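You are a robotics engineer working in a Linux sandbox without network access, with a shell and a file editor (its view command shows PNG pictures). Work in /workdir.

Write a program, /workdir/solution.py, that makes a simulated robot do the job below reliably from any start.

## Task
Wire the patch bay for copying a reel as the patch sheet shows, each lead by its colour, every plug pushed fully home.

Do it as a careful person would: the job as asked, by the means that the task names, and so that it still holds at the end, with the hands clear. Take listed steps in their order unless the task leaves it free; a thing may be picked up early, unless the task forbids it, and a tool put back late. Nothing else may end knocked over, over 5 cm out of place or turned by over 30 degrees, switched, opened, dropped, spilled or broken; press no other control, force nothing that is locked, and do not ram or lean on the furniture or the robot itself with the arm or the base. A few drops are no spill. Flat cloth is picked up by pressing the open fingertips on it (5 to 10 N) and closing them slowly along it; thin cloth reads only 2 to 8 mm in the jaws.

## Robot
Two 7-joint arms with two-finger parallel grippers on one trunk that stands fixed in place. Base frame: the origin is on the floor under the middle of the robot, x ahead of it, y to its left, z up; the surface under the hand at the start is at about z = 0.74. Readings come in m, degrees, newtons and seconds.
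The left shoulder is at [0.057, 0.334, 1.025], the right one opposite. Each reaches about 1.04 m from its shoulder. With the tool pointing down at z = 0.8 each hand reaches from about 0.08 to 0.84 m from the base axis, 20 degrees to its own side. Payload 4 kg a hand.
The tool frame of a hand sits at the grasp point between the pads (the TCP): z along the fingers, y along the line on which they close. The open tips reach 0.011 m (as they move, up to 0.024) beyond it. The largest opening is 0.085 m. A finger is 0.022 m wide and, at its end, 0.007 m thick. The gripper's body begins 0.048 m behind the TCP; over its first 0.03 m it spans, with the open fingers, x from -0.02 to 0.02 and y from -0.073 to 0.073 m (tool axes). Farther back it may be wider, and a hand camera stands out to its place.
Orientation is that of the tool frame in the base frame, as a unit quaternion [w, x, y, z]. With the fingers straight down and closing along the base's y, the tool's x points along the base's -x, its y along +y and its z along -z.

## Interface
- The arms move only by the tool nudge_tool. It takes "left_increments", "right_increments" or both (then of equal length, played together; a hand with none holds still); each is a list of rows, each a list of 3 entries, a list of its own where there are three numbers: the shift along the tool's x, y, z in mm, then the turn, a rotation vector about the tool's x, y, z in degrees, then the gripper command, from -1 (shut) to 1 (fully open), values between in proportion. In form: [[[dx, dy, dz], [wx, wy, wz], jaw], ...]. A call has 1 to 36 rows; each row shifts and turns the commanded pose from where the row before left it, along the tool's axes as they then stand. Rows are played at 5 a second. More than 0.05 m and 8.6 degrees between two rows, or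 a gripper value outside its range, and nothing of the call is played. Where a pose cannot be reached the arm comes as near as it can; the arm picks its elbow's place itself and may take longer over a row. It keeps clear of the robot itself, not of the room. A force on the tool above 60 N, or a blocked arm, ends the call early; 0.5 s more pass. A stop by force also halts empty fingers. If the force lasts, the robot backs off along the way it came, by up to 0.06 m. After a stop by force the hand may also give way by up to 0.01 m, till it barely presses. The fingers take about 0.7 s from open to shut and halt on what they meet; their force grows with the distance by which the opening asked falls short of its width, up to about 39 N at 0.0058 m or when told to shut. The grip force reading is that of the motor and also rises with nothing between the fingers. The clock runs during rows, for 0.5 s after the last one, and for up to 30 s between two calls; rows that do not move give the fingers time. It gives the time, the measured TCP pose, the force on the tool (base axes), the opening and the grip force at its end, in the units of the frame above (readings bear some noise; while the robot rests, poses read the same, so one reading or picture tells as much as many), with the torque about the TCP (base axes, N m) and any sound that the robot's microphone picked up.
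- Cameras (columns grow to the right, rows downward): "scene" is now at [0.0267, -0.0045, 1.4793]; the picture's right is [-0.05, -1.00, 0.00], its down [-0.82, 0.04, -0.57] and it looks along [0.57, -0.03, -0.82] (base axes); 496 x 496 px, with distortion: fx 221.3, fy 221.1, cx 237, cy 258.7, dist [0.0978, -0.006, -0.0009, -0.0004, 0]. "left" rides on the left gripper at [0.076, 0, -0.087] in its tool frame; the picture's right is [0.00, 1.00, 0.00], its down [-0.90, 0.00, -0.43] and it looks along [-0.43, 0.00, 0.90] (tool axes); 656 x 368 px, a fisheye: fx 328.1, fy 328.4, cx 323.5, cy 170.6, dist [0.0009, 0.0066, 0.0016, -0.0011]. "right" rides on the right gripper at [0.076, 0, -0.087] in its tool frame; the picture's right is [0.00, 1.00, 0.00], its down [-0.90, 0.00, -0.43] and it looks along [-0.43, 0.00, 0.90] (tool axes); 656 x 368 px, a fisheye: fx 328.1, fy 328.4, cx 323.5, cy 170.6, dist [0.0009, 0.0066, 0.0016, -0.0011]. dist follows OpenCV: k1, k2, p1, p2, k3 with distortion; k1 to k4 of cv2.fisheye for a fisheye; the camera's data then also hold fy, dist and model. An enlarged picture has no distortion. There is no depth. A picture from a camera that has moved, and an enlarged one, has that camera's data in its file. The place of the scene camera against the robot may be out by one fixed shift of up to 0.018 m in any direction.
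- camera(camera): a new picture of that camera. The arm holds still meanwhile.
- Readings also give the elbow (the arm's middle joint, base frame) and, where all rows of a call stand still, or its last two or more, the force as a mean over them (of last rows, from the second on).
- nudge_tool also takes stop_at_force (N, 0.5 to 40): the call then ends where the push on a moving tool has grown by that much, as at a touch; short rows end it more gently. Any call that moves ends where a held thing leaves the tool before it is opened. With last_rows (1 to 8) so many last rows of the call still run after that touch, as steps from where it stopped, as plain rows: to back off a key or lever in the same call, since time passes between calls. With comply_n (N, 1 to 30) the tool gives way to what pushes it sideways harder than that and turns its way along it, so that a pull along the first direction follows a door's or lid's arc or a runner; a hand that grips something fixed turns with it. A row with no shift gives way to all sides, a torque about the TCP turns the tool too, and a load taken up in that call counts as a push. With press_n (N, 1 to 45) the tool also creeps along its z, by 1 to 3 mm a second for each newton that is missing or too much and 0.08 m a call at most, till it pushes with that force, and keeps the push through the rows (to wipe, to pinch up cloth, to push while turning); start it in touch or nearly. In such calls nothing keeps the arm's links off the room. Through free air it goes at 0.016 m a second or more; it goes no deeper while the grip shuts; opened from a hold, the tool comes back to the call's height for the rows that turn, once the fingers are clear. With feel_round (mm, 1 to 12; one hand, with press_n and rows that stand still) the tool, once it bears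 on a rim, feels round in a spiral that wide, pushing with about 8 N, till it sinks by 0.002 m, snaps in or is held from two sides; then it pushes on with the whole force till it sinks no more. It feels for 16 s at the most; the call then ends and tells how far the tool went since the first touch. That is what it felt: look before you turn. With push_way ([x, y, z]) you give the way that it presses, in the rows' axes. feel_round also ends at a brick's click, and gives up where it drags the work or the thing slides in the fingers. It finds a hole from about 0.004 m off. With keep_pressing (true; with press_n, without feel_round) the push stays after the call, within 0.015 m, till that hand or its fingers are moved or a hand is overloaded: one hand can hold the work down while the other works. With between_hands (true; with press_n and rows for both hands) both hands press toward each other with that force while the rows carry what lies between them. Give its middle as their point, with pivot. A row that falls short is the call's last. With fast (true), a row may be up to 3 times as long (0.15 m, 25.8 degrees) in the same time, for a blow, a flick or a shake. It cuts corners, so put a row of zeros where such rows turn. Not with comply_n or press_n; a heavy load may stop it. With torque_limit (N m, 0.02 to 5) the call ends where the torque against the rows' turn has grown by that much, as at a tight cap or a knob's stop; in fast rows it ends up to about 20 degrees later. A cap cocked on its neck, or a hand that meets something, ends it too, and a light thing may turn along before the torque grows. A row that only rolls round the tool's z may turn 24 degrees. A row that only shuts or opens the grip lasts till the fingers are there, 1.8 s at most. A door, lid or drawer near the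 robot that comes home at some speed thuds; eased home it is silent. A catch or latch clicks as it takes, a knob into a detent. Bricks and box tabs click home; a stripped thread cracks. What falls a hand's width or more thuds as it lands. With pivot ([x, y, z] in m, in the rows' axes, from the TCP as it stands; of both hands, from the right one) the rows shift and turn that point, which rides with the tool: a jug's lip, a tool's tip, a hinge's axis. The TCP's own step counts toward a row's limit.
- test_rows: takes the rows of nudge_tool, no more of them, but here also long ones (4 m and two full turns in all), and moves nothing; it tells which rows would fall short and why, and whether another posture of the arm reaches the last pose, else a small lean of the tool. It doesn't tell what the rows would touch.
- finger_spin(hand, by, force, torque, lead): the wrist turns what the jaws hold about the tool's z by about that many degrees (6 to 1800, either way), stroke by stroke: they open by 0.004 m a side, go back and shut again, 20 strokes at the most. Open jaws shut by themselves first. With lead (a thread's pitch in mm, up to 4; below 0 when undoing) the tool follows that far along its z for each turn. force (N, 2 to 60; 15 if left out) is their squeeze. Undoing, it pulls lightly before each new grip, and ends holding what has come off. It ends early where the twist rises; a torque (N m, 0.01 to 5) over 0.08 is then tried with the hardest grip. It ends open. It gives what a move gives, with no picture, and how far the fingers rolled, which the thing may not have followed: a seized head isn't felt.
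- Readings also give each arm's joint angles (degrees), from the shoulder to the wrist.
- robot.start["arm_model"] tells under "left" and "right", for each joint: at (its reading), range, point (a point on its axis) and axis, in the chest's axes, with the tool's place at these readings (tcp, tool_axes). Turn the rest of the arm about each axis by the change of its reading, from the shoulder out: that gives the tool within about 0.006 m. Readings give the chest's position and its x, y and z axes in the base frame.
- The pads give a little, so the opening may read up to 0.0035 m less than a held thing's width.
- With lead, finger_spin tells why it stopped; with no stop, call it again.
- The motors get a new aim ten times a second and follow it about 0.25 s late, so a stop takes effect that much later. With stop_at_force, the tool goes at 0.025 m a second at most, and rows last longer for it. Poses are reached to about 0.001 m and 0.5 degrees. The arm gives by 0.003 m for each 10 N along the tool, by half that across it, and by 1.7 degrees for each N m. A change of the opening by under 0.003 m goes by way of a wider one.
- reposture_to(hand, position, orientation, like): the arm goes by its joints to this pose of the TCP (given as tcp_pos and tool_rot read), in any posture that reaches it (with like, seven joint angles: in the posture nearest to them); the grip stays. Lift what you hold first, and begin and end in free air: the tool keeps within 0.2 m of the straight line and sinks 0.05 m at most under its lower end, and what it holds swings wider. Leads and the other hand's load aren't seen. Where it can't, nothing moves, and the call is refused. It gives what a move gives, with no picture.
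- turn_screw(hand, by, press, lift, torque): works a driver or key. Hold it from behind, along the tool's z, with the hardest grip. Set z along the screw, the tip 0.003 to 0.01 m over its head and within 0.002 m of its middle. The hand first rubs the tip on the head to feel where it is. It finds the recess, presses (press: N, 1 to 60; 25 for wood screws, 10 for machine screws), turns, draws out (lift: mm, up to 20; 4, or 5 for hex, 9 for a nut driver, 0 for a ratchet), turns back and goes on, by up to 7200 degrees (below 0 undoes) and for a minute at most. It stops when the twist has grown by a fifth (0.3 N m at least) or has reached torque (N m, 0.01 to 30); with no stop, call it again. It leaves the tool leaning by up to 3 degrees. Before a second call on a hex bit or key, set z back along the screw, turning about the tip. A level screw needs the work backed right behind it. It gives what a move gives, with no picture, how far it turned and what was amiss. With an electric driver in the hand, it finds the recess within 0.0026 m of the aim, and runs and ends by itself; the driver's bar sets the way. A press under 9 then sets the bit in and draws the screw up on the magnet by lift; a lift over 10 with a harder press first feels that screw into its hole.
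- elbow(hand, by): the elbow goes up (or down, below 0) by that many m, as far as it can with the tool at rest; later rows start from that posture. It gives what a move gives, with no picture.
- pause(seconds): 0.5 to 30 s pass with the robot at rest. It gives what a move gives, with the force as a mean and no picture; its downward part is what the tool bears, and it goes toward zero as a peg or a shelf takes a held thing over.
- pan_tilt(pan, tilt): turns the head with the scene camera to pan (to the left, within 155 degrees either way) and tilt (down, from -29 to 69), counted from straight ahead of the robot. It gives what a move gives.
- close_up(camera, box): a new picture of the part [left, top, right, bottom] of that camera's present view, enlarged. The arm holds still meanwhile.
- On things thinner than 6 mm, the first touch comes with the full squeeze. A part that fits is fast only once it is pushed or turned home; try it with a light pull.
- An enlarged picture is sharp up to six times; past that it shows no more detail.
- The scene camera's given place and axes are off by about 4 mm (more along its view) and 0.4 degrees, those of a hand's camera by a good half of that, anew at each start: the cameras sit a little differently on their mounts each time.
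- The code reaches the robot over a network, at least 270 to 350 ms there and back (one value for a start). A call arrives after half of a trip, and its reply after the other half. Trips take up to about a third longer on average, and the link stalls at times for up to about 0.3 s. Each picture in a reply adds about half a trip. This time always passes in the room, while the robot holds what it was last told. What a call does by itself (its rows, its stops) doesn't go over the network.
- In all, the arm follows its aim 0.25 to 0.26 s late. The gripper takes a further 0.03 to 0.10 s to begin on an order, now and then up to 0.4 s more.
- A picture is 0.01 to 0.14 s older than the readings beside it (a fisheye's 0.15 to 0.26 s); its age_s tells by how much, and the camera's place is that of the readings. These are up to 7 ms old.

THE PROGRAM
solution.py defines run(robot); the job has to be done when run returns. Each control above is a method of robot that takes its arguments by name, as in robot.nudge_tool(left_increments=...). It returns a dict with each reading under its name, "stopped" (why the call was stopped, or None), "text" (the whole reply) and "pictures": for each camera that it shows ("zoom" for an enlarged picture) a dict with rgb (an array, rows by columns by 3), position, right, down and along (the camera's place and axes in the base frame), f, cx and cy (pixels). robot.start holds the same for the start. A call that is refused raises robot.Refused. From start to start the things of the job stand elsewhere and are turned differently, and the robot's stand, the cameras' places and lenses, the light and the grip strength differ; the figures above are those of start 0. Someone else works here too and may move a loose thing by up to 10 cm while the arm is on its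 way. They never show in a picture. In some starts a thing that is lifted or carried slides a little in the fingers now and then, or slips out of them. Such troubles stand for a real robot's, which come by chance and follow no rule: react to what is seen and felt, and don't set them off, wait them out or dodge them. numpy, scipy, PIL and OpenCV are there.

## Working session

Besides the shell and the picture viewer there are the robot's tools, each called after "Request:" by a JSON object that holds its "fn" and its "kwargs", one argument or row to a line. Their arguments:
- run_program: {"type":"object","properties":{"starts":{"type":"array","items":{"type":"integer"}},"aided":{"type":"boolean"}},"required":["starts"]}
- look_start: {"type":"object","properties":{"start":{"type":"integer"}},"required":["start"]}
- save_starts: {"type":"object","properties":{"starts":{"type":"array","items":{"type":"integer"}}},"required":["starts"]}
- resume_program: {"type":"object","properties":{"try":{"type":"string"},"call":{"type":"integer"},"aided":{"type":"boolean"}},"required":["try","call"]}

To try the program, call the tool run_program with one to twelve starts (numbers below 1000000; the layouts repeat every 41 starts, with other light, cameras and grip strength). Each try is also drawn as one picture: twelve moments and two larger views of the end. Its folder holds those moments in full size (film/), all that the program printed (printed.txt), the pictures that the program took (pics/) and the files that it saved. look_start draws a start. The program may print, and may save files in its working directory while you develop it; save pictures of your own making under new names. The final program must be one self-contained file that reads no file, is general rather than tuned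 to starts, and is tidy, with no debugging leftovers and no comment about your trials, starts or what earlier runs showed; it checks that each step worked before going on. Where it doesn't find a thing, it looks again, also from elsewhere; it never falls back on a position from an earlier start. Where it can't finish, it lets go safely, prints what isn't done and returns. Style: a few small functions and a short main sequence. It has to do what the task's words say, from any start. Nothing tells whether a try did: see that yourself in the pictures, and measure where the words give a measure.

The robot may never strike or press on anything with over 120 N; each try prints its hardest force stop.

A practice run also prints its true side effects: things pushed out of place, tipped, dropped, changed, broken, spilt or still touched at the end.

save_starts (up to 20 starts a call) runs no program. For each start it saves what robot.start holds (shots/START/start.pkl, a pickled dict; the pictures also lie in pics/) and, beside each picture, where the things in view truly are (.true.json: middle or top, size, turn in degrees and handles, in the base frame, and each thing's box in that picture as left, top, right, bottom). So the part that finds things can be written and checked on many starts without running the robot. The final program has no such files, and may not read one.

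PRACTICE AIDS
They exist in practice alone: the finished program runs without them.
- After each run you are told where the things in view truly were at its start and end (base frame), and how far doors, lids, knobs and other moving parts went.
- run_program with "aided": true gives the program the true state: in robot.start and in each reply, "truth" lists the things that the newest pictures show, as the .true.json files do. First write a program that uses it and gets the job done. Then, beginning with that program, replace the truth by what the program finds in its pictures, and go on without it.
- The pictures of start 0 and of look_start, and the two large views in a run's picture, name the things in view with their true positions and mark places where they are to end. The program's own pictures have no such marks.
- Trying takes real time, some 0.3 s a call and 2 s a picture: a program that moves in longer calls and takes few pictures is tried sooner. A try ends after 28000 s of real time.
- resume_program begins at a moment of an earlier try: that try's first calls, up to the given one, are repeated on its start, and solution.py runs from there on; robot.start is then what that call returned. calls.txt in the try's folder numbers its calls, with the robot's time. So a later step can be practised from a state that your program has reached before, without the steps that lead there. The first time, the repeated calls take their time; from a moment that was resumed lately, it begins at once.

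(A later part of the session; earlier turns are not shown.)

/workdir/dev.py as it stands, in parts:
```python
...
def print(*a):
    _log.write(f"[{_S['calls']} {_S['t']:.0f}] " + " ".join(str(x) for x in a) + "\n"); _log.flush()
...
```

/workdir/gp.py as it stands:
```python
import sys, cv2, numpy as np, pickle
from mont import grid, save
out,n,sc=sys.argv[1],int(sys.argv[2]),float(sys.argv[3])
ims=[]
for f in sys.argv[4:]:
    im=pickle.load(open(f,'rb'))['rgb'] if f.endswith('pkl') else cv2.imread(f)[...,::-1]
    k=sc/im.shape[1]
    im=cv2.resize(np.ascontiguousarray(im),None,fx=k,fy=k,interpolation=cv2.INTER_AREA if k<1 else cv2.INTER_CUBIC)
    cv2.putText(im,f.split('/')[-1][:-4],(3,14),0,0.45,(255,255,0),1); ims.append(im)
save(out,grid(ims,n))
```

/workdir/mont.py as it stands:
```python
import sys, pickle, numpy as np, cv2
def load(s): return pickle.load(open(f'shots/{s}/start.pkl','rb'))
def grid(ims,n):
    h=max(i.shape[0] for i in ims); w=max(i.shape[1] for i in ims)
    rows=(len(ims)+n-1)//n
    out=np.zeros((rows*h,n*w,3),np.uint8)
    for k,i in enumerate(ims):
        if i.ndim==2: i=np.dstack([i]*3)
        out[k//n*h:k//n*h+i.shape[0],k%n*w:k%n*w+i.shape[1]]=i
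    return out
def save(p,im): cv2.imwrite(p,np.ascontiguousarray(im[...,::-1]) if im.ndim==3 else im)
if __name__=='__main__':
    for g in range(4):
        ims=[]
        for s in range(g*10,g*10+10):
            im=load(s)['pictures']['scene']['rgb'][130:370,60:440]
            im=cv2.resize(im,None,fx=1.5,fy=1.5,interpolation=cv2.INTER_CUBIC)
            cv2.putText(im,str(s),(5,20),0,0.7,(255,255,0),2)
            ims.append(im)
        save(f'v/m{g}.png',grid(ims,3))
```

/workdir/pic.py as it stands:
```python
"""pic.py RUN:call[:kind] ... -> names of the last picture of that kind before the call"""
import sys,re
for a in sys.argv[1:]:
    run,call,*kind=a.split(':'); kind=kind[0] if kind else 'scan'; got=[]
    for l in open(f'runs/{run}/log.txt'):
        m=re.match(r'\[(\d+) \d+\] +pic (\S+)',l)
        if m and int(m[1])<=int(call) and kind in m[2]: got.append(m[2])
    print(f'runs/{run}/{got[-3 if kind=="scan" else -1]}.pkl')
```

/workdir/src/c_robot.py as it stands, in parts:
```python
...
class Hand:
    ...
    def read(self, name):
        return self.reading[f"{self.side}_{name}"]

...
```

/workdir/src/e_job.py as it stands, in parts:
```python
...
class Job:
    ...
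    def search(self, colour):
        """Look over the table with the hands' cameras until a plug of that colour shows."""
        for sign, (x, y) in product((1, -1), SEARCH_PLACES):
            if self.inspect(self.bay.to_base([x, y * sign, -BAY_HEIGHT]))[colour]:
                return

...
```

View /workdir/v/a.png

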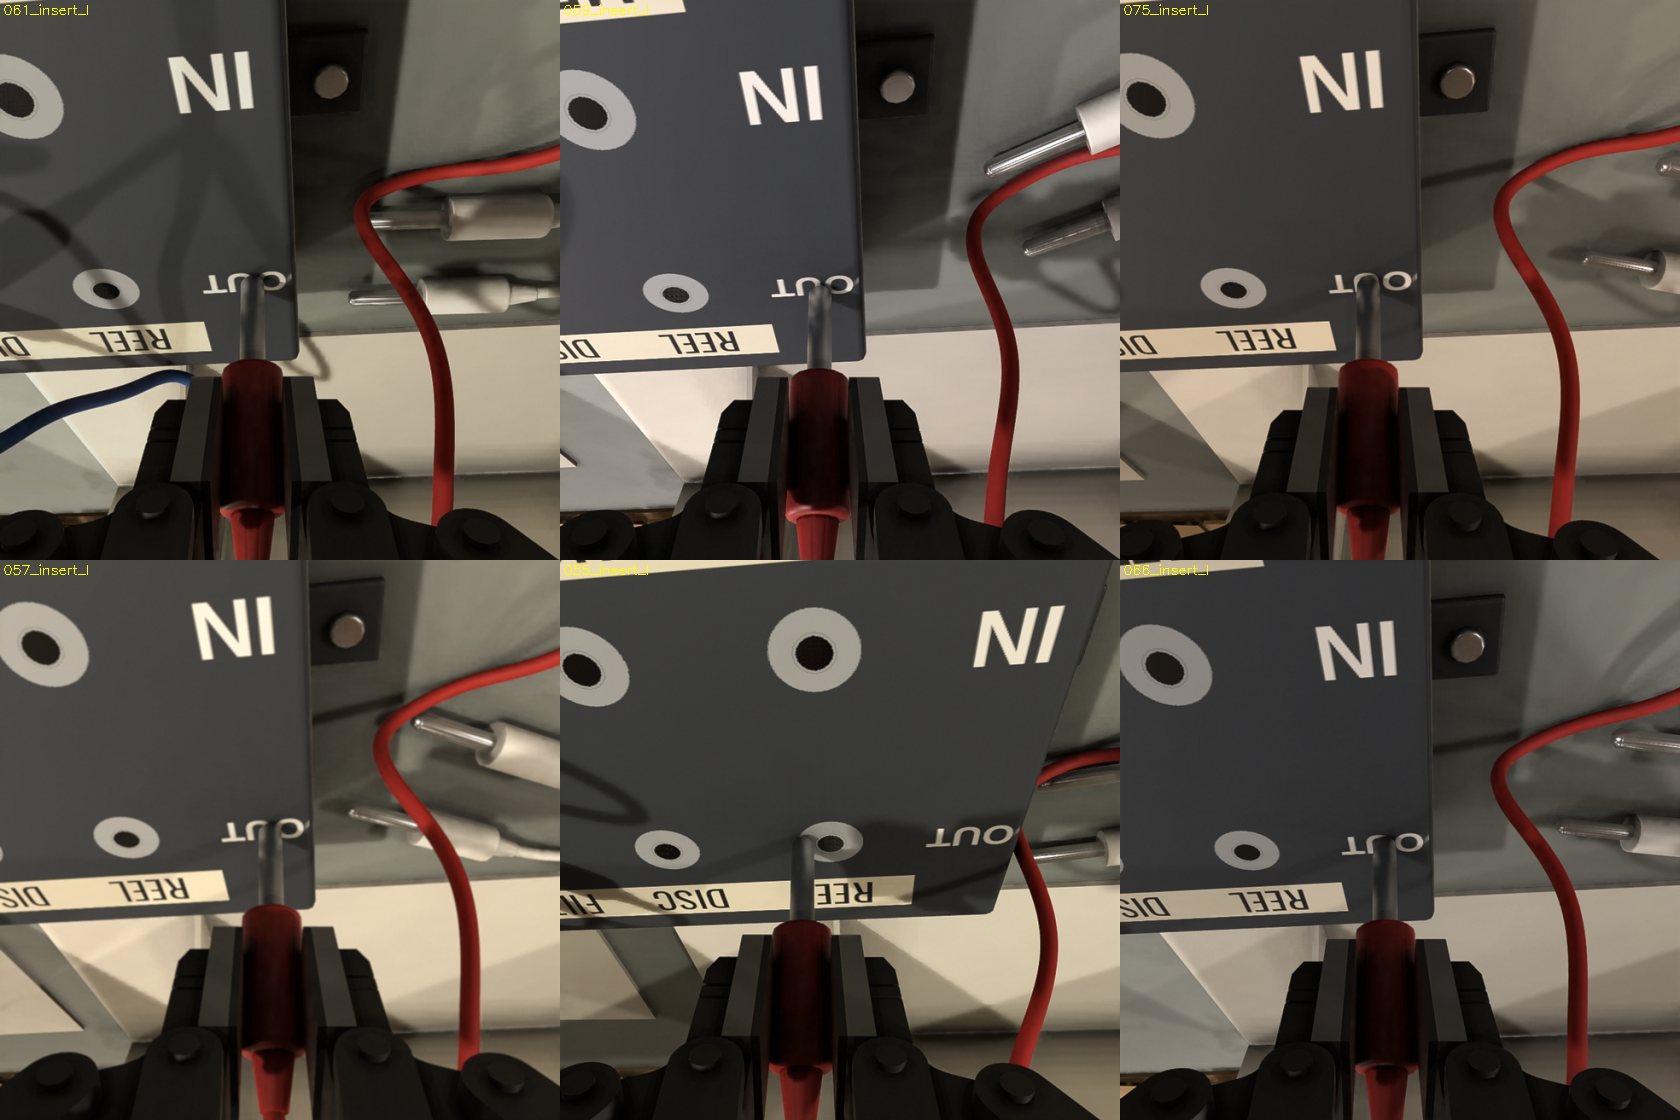

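```bash
cd /workdir && for s in 1 4 8 10 12 14 19 25 27 33 36 38; do echo $s $(grep ' cal ' runs/023_start$s/log.txt | sed 's/.*cal Place(\(\[[^]]*\]\) \([^)]*\)).*slit/\1 \2/'); done; ls runs/023_start1/*survey*; python gp.py v/a.png 4 420 runs/023_start1/0{01,02,03,04,05,06,07,08,09,10,11,12}_survey*.pkl
```

```text
1 [0.6548 0.1056 0.79 ] -0.01 -0.3 [0.6545 0.059 0.79 ] 0.04 0.1
4 [ 0.655 -0.1408 0.79 ] 0.02 0.3 [ 0.6556 -0.1407 0.79 ] -0.07 0.6
8 [ 0.5552 -0.0438 0.79 ] -0.22 0.5 [ 0.5555 -0.0901 0.79 ] 0.22 0.5
10 [0.5552 0.1061 0.79 ] -0.10 0.6 [0.555 0.0598 0.79 ] 0.13 1.1
12 [0.7056 0.0093 0.79 ] 0.48 -0.1 [0.7046 0.0105 0.79 ] 0.30 1.5
14 [0.7052 0.1065 0.79 ] -0.05 0.7 [0.7061 0.0596 0.79 ] -0.03 0.8
19 [ 0.7052 -0.0933 0.79 ] 0.17 0.4 [ 0.7055 -0.1399 0.79 ] 0.06 1.2
25 [ 0.7048 -0.0911 0.79 ] -0.01 0.2 [ 0.7044 -0.0907 0.79 ] 0.31 -0.4
27 [ 0.7051 -0.0911 0.79 ] -0.07 -0.1 [ 0.7056 -0.0913 0.79 ] -0.18 -0.3
33 [0.7049 0.056 0.79 ] 0.28 -0.3 [0.7052 0.0095 0.79 ] -0.02 0.6
36 [ 0.7053 -0.0943 0.79 ] -0.17 -0.3 [ 0.7057 -0.141 0.79 ] 0.08 0.1
38 [ 0.7062 -0.0905 0.79 ] 0.43 -0.2 [ 0.7051 -0.0907 0.79 ] 0.12 -0.1
runs/023_start1/001_survey_s.pkl
runs/023_start1/002_survey_l.pkl
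runs/023_start1/003_survey_l.pkl
runs/023_start1/004_survey_l.pkl
runs/023_start1/005_survey_l.pkl
runs/023_start1/006_survey_l.pkl
runs/023_start1/007_survey_l.pkl
runs/023_start1/008_survey_r.pkl
runs/023_start1/009_survey_r.pkl
runs/023_start1/010_survey_r.pkl
runs/023_start1/011_survey_r.pkl
runs/023_start1/012_survey_r.pkl
runs/023_start1/013_survey_r.pkl
runs/023_start1/014_survey_s.pkl
```

View /workdir/v/a.png

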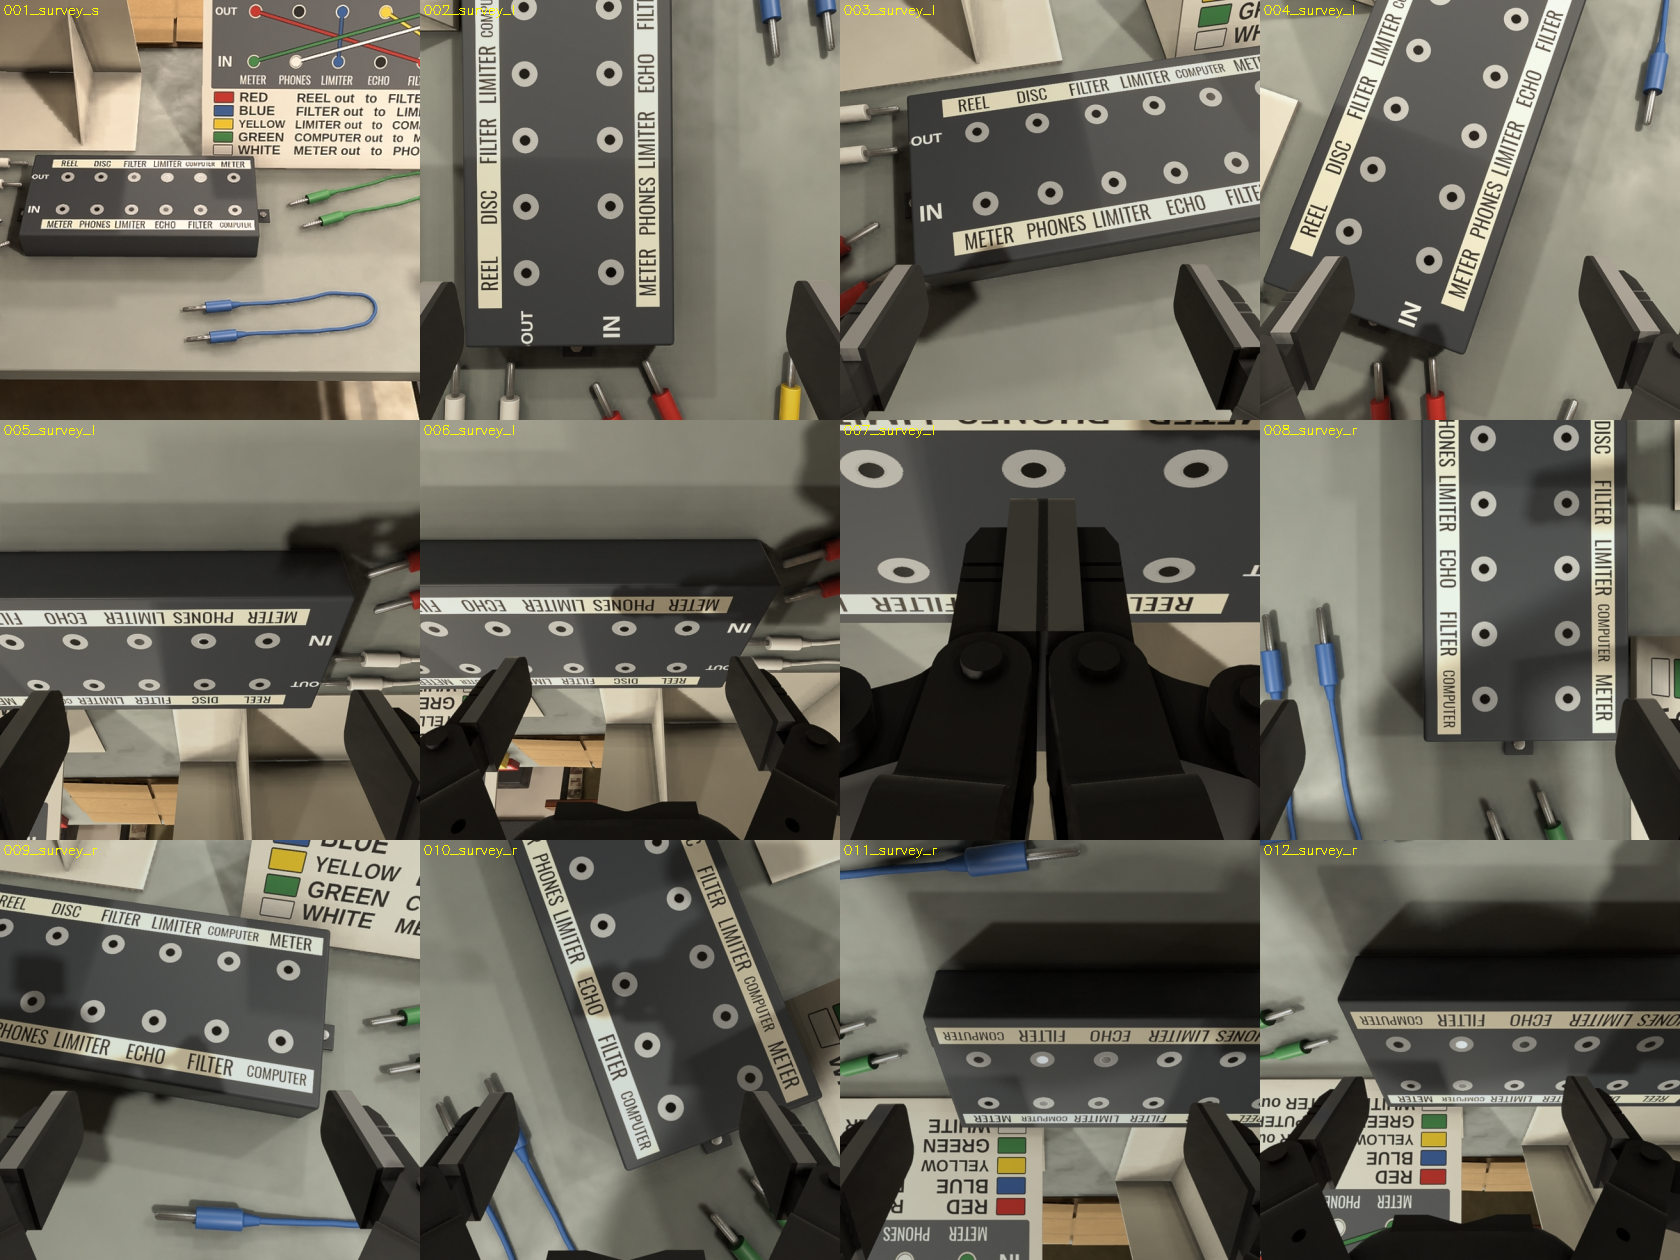

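```bash
cd /workdir && python gp.py v/a.png 3 560 $(python pic.py 023_start27:95 023_start12:200 023_start12:243 023_start12:520 023_start25:90 023_start25:130 023_start25:255 023_start38:90 023_start38:212); for a in 27:104 12:207 12:250 12:530 25:97 25:138 25:262 38:98 38:219 4:604; do s=${a%:*}; c=${a#*:}; echo $a; awk -F'[][ ]' -v c=$c '$2<=c && $2>=c-25' runs/023_start$s/log.txt | grep -E '< inspect|options' | cut -c1-260; done
```

```text
27:104
[94 176] < inspect {blue: [P([ 0.6105 -0.2623  0.7475] h-101 d-0 s0.97 e[0, -1, -1])]} cpu 1.4
[94 176]   options [(np.float64(6.6), 'r', np.float64(80.0), 0.035, 0, None), (np.float64(7.2), 'r', np.float64(-80.0), 0.035, 0, None), (np.float64(8.0), 'r', np.float64(80.0), 0.035, 7, None), (np.float64(8.0), 'r', np.float64(80.0), 0.035, -7, None), (np.fl
12:207
[199 388] < inspect {yellow: [P([0.6214 0.1779 0.7475] h92 d-0 s0.91 e[-1, 1, 0])]} cpu 1.2
[199 388]   options [(np.float64(6.8), 'l', np.float64(80.0), 0.035, 0, None), (np.float64(7.4), 'l', np.float64(-80.0), 0.035, 0, None), (np.float64(8.2), 'l', np.float64(80.0), 0.035, 7, None), (np.float64(8.2), 'l', np.float64(80.0), 0.035, -7, None), (np.f
12:250
[240 502] < inspect {yellow: [P([ 0.5832 -0.0642  0.7475] h-120 d-0 s0.97 e[-1, 0, -2])], white: [P([0.6486 0.0085 0.7888] h98 d-6 s0.66 e[-28, -15, -8])]} cpu 1.5
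[240 502]   options [(np.float64(6.8), 'r', np.float64(80.0), 0.035, 0, None), (np.float64(6.9), 'l', np.float64(80.0), 0.035, 0, None), (np.float64(7.4), 'r', np.float64(-80.0), 0.035, 0, None), (np.float64(7.5), 'l', np.float64(-80.0), 0.035, 0, None), (np.f
12:530
[521 1122] < inspect {green: [P([0.6815 0.1324 0.781 ] h36 d52 s0.67 e[11, 9, -24])], white: [P([0.6008 0.0965 0.7475] h106 d-0 s0.84 e[-2, -1, -1])]} cpu 1.7
[521 1122]   options []
25:97
[89 179] < inspect {yellow: [P([0.5848 0.0772 0.7475] h114 d-0 s0.98 e[0, 0, 0])], white: [P([0.6481 0.0115 0.7899] h-83 d2 s0.66 e[68, -82, 42])]} cpu 1.5
[89 179]   options [(np.float64(6.7), 'l', np.float64(80.0), 0.035, 0, None), (np.float64(6.9), 'r', np.float64(80.0), 0.035, 0, None), (np.float64(7.3), 'l', np.float64(-80.0), 0.035, 0, None), (np.float64(7.5), 'r', np.float64(-80.0), 0.035, 0, None), (np.fl
25:138
[128 292] < inspect {blue: [P([ 0.5706 -0.1924  0.7475] h74 d-0 s0.93 e[1, 0, 1]), P([ 0.6117 -0.2035  0.7475] h75 d-0 s0.88 e[0, 1, 1])], yellow: [P([ 0.5623 -0.1684  0.7507] h-133 d6 s0.96 e[-1, -1, 0])]} cpu 1.8
[128 292]   options [(np.float64(6.9), 'r', np.float64(74.34251105352615), -0.031, 0, None), (np.float64(7.1), 'r', np.float64(74.34251105352615), 0.035, 0, None), (np.float64(7.5), 'r', np.float64(-74.34251105352615), -0.031, 0, None), (np.float64(7.7), 'r', 
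25:262
[254 555] < inspect {blue: [P([ 0.581  -0.2686  0.7475] h-111 d-0 s0.97 e[0, 0, 1])], green: [P([ 0.6244 -0.29    0.7475] h64 d-0 s0.98 e[0, 1, 0]), P([ 0.6005 -0.2694  0.7475] h54 d-0 s0.97 e[0, 1, 1])], white: [P([ 0.6483 -0.1985  0.7893] h76 d34 s0.66 e[44,
[254 555]   options [(np.float64(27.8), 'r', np.float64(80.0), 0.035, 0, None), (np.float64(28.4), 'r', np.float64(-80.0), 0.035, 0, None), (np.float64(29.1), 'r', np.float64(80.0), 0.035, 7, None), (np.float64(29.3), 'r', np.float64(80.0), 0.035, -7, None), (
38:98
[88 169] < inspect {yellow: [P([0.6225 0.0801 0.7475] h92 d-0 s0.92 e[0, 1, 0])]} cpu 1.9
[88 169]   options [(np.float64(6.9), 'l', np.float64(80.0), 0.035, 0, None), (np.float64(7.1), 'r', np.float64(80.0), 0.035, 0, None), (np.float64(7.5), 'l', np.float64(-80.0), 0.035, 0, None), (np.float64(7.7), 'r', np.float64(-80.0), 0.035, 0, None), (np.fl
38:219
[209 446] < inspect {blue: [P([ 0.6229 -0.2367  0.7475] h-91 d-0 s0.85 e[1, 0, 0])], yellow: [P([ 0.6771 -0.2077  0.7909] h-113 d82 s0.79 e[2, 0, -17])]} cpu 1.5
[209 446]   options [(np.float64(7.3), 'r', np.float64(80.0), 0.035, 0, None), (np.float64(7.9), 'r', np.float64(-80.0), 0.035, 0, None), (np.float64(8.6), 'r', np.float64(80.0), 0.035, 7, None), (np.float64(9.2), 'r', np.float64(-80.0), 0.035, -7, None)]
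4:604
[591 1251] < inspect {} cpu 1.9
[595 1258] < inspect {white: [P([ 0.5771 -0.2252  0.7934] h168 d21 s0.79 e[-1, 2, -3])]} cpu 2.2
[595 1258]   options [(np.float64(7.0), 'r', np.float64(58.95284086982832), 0.035, 0, None), (np.float64(7.6), 'r', np.float64(-58.95284086982832), 0.035, 0, None)]
```

View /workdir/v/a.png

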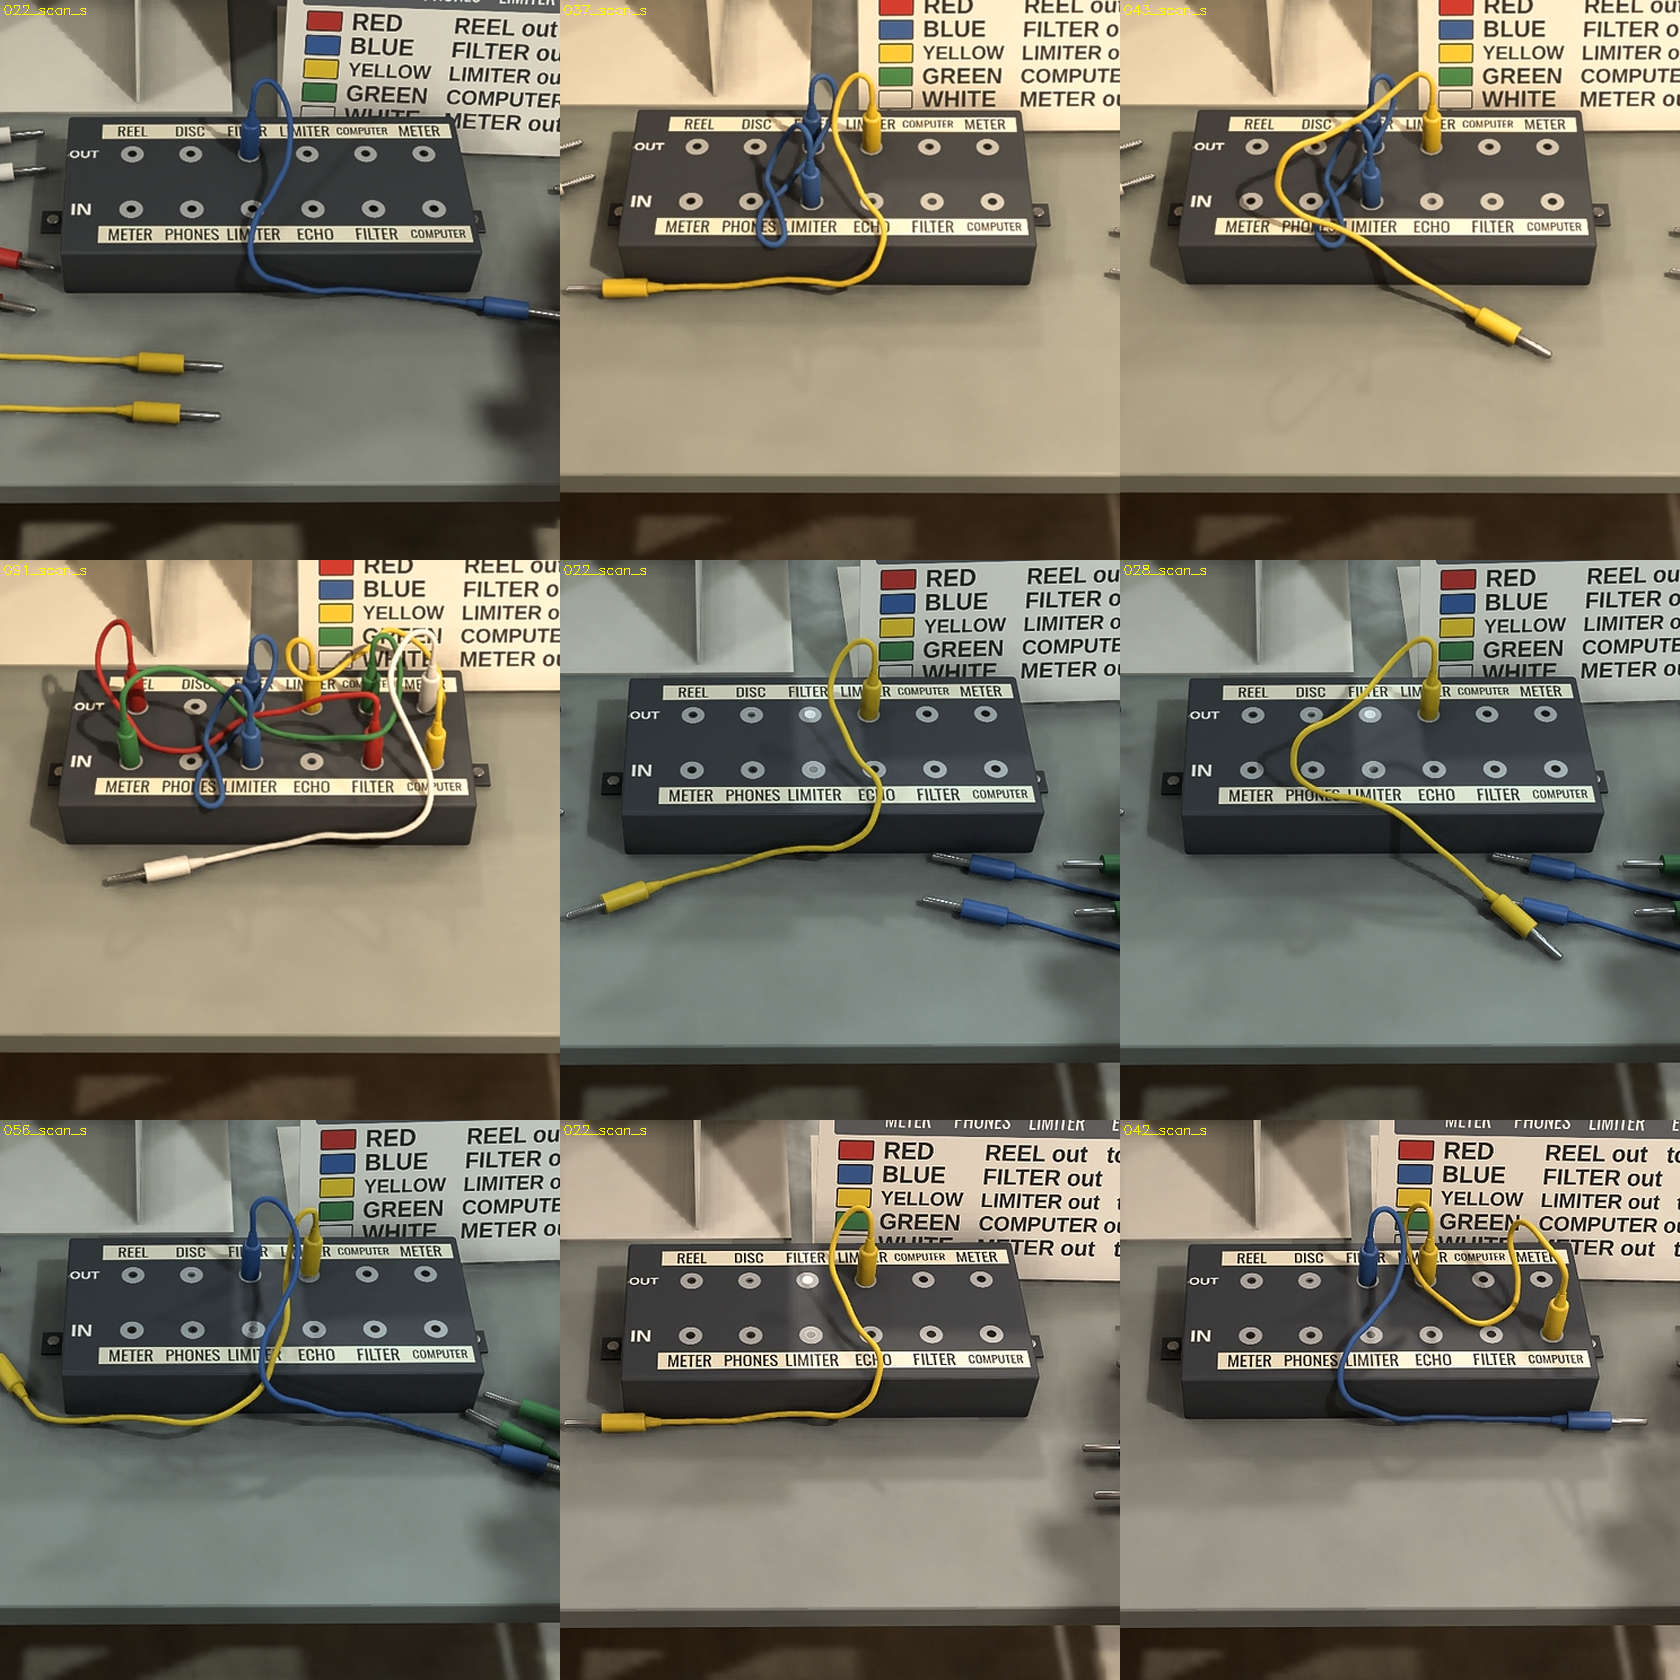

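```bash
cd /workdir && cat > land.py <<'E'
import re,sys,glob,numpy as np
for d in sorted(glob.glob(f'runs/{sys.argv[1]}_start*')):
    L=open(d+'/log.txt').read().splitlines(); bay=None; st=None; how=''
    for l in L:
        m=re.search(r'cal Place\(\[([^]]*)\]',l)
        if m and bay is None: bay=np.array(m[1].split(),float)
        m=re.search(r'> take \[(\w+), G\(P\(\[([^]]*)\] h(\S+).* tilt (\S+)',l)
        if m: how=f't{m[4]} h{m[3]}'
        if '> lay_anew' in l: how='anew'
        m=re.search(r'> plug_in \[(\w+), T\((\d+) h\S+\), (\w+)',l)
        if m: st=(m[1],int(m[2]),m[3],l.split()[0],how)
        if '! plug_in' in l: st=None
        if st and '< inspect' in l:
            m=re.search(st[2]+r': \[P\(\[([^]]*)\] h(\S+) d(\S+)',l)
            if m and st[1]<6 or m and st[1]==7 and st[4].startswith('t30'):
                p=np.array(m[1].split(),float)-bay; sg=1 if st[0]=='left' else -1; sy=(2.5-st[1]%6)*0.047
                print(d[14:],st[3],st[0][0],st[1],st[4].ljust(10),f'x{p[0]*1000:.0f} aside{(p[1]-sy)*sg*1000:.0f} h{(float(m[2])*sg)%360:.0f} d{m[3]}')
            st=None
E
python land.py 023
```

```text
1 [58 l 3 t30 h-93   x-89 aside203 h97 d-0
1 [100 l 3 anew       x-136 aside175 h115 d-0
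1 [251 l 2 anew       x-146 aside88 h154 d13
10 [57 r 2 t30 h88    x-107 aside235 h104 d-0
10 [363 r 0 t30 h109   x-153 aside74 h102 d30
10 [478 r 4 t30 h101   x-121 aside272 h135 d-0
12 [58 r 2 t30 h69    x-128 aside182 h112 d-0
12 [168 l 3 t30 h-99   x-84 aside192 h92 d-0
12 [208 r 3 anew       x-122 aside50 h120 d-0
12 [251 l 3 anew       x-156 aside166 h124 d-0
12 [331 l 0 t30 h-84   x-72 aside99 h166 d-0
12 [409 r 4 t30 h79    x-68 aside190 h85 d-0
12 [488 l 5 t30 h-66   x-105 aside205 h106 d-0
14 [58 r 2 t30 h65    x-107 aside244 h104 d-0
14 [307 r 4 t30 h95    x-125 aside227 h109 d-0
19 [99 r 2 anew       x-165 aside53 h172 d-3
19 [367 r 2 anew       x-143 aside16 h130 d10
25 [56 l 3 t30 h-98   x-120 aside192 h114 d-0
25 [98 r 3 anew       x-142 aside54 h133 d6
25 [222 r 2 t30 h74    x-124 aside201 h111 d-0
25 [263 r 2 anew       x-145 aside215 h117 d-0
25 [337 r 4 t30 h64    x-141 aside94 h154 d6
25 [490 l 0 t30 h-98   x-102 aside204 h155 d-0
27 [58 r 2 t30 h97    x-95 aside195 h101 d-0
27 [105 r 2 anew       x-138 aside167 h116 d-0
27 [198 l 3 t30 h-97   x-127 aside196 h116 d-0
27 [278 l 0 t30 h-106  x-96 aside207 h152 d-0
27 [360 r 4 t30 h90    x-95 aside236 h118 d-0
27 [442 l 7 t30 h-83   x-67 aside178 h78 d-0
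27 [484 r 5 anew       x-138 aside63 h121 d-0
33 [58 r 2 t30 h82    x-85 aside242 h93 d-0
36 [58 r 2 t30 h68    x-114 aside228 h104 d-0
38 [57 l 3 t30 h-71   x-84 aside194 h92 d-0
38 [99 r 3 anew       x-128 aside67 h125 d9
38 [180 r 2 t30 h90    x-83 aside170 h91 d-0
38 [305 r 2 t30 h53    x-164 aside-43 h173 d4
38 [442 l 0 t30 h-102  x-50 aside194 h135 d-0
38 [567 r 4 t30 h74    x-108 aside206 h113 d-0
4 [101 r 2 anew       x-125 aside140 h106 d-0
4 [223 r 3 anew       x-158 aside85 h133 d-0
4 [347 l 0 t30 h-76   x-107 aside190 h155 d-0
4 [424 r 4 t30 h86    x-114 aside208 h124 d-0
8 [58 l 3 t30 h-78   x-137 aside92 h151 d14
```

```bash
cd /workdir && cat > lg.sh <<'E'
#!/bin/bash
# lg.sh RUN from to [width]
awk -F'[][ ]' -v a=$2 -v b=$3 '$2>=a && $2<=b' /workdir/runs/$1/log.txt | grep -v -e '  pic ' -e options | sed 's/  */ /g' | cut -c1-${4:-200}
E
chmod +x lg.sh; ./lg.sh 023_start4 530 545; ./lg.sh 023_start4 596 613 330; echo; ./lg.sh 023_start25 133 144 250; python gp.py v/a.png 3 560 $(python pic.py 023_start4:548 023_start4:590 023_start4:595:inspect 023_start4:613  023_start25:150 023_start12:560:insert)
```

```text
[531 1094] push 42.4 [1.8, -1.9, 4.4] 
[532 1095] push 42.3 [3.3, -2.4, 9.4] 
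[533 1096] push 41.1 [-2.2, -0.2, 13.9] 
[534 1098] push 37.8 [-1.2, -0.6, 14.5] 
[535 1099] push 35.4 [-2.7, -1.0, 18.4] 
[536 1100] push 34.0 [-2.3, 1.0, 22.4] 
[537 1101] push 28.8 [-3.7, 0.4, 19.2] 
[538 1102] EXTRA nudge_tool {'heard': 'snap'} None
[538 1102] push 23.4 [-3.4, 0.2, 16.9] snap
[539 1103] home 23.4 snap
[540 1105] EXTRA nudge_tool {'the left forearm leant on something, up to 14 N': ''} None
[540 1105] grip left 0.026 0.0264 0.0 ([ 0.6085 -0.0692 0.8131] h-5 d11) [0.3, 0.4, -1.0] [ 101 106 81 103 20 -11 -126]
[541 1106] grip left 0.026 0.0264 0.1 ([ 0.6086 -0.0691 0.813 ] h-5 d11) [-1.0, 0.4, 0.4] [ 101 106 81 103 20 -11 -126]
[542 1112] > scan []
[604 1285] FORCE right [-0.9, -3.0, 3.1] [0.6702, -0.2586, 0.8236]
[604 1285] grip right 0.0 0.0172 23.1 ([ 0.6702 -0.2581 0.8236] h175 d120) [-0.9, -3.0, 3.1] [-17 51 -46 101 88 40 94]
[605 1291] EXTRA nudge_tool {'heard': 'pop'} None
[606 1309] EXTRA nudge_tool {'heard': 'thud'} stopped in row 32 (right hand): the force on the tool passed its limit at 60 N (the readings are from after the stop); the commanded pose is now the measured one
[606 1309] SHORT right ([ 0.4887 -0.1851 1.0639] h85 d30) for ([ 0.4856 -0.1848 1.214 ] h85 d30) [-61 50 -79 102 -12 51 86]
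[606 1309] TEXT right joints allow a turn about the tool's z of: [300.0, -160.0] heard: thud stops so far: 1, the hardest at 60 N stopped in row 32 (right hand): the force on the tool passed its limit at 60 N (the readings are from after the stop); the commanded pose is now the measured one
[607 1314] grip right 0.026 0.0 0.1 ([ 0.4888 -0.1855 1.0642] h84 d30) [0.0, -0.5, 0.0] [-61 50 -80 102 -12 50 86]
[608 1316] ! lay_anew the right hand did not get where it was sent
[608 1316] ! advance the right hand did not get where it was sent
[608 1316] Not done: the right hand did not get where it was sent
[608 1316] > scan []
[613 1322] FILLED 8

[136 313] grip left 0.0 0.0147 37.9 ([ 0.7208 -0.1135 0.8225] h175 d120) [-0.2, 2.2, 0.2] [ 26 70 -46 49 73 59 113]
[138 320] EXTRA nudge_tool {} stopped in row 1 (left hand): the force on the tool changed by as much as was asked; the commanded pose now lies on the row's line, as far along as the tool got
[138 320] SHORT left ([ 0.7201 -0.113 0.8265] h175 d119) for ([ 0.5353 -0.188 1.214 ] h-85 d30) [ 26 71 -47 47 72 61 116]
[138 320] TEXT left joints allow a turn about the tool's z of: [60.0, -330.0] stops so far: 1 stopped in row 1 (left hand): the force on the tool changed by as much as was asked; the commanded pose now lies on the row's line, as far along as the tool
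[138 320] > put_down [left, yellow]
[141 327] EXTRA nudge_tool {} stopped in row 1 (left hand): the force on the tool changed by as much as was asked; the commanded pose now lies on the row's line, as far along as the tool got
[141 327] FORCE left [3.8, -1.1, -2.9] [0.7196, -0.1129, 0.8281]
[141 327] SHORT left ([ 0.7196 -0.1128 0.8281] h174 d117) for ([0.5498 0.0037 0.7999] h-100 d45) [ 26 71 -47 44 69 63 120]
[141 327] TEXT left joints allow a turn about the tool's z of: [50.0, -330.0] stops so far: 1 stopped in row 1 (left hand): the force on the tool changed by as much as was asked; the commanded pose now lies on the row's line, as far along as the tool
[143 330] grip left 0.026 0.0264 0.1 ([ 0.7183 -0.112 0.8284] h174 d117) [-0.6, 0.2, -0.2] [ 26 71 -47 45 69 62 119]
[144 331] ! lay_anew the left hand did not get where it was sent
[144 331] ! advance the left hand did not get where it was sent
[144 331] Not done: the left hand did not get where it was sent
[144 331] > scan []
```

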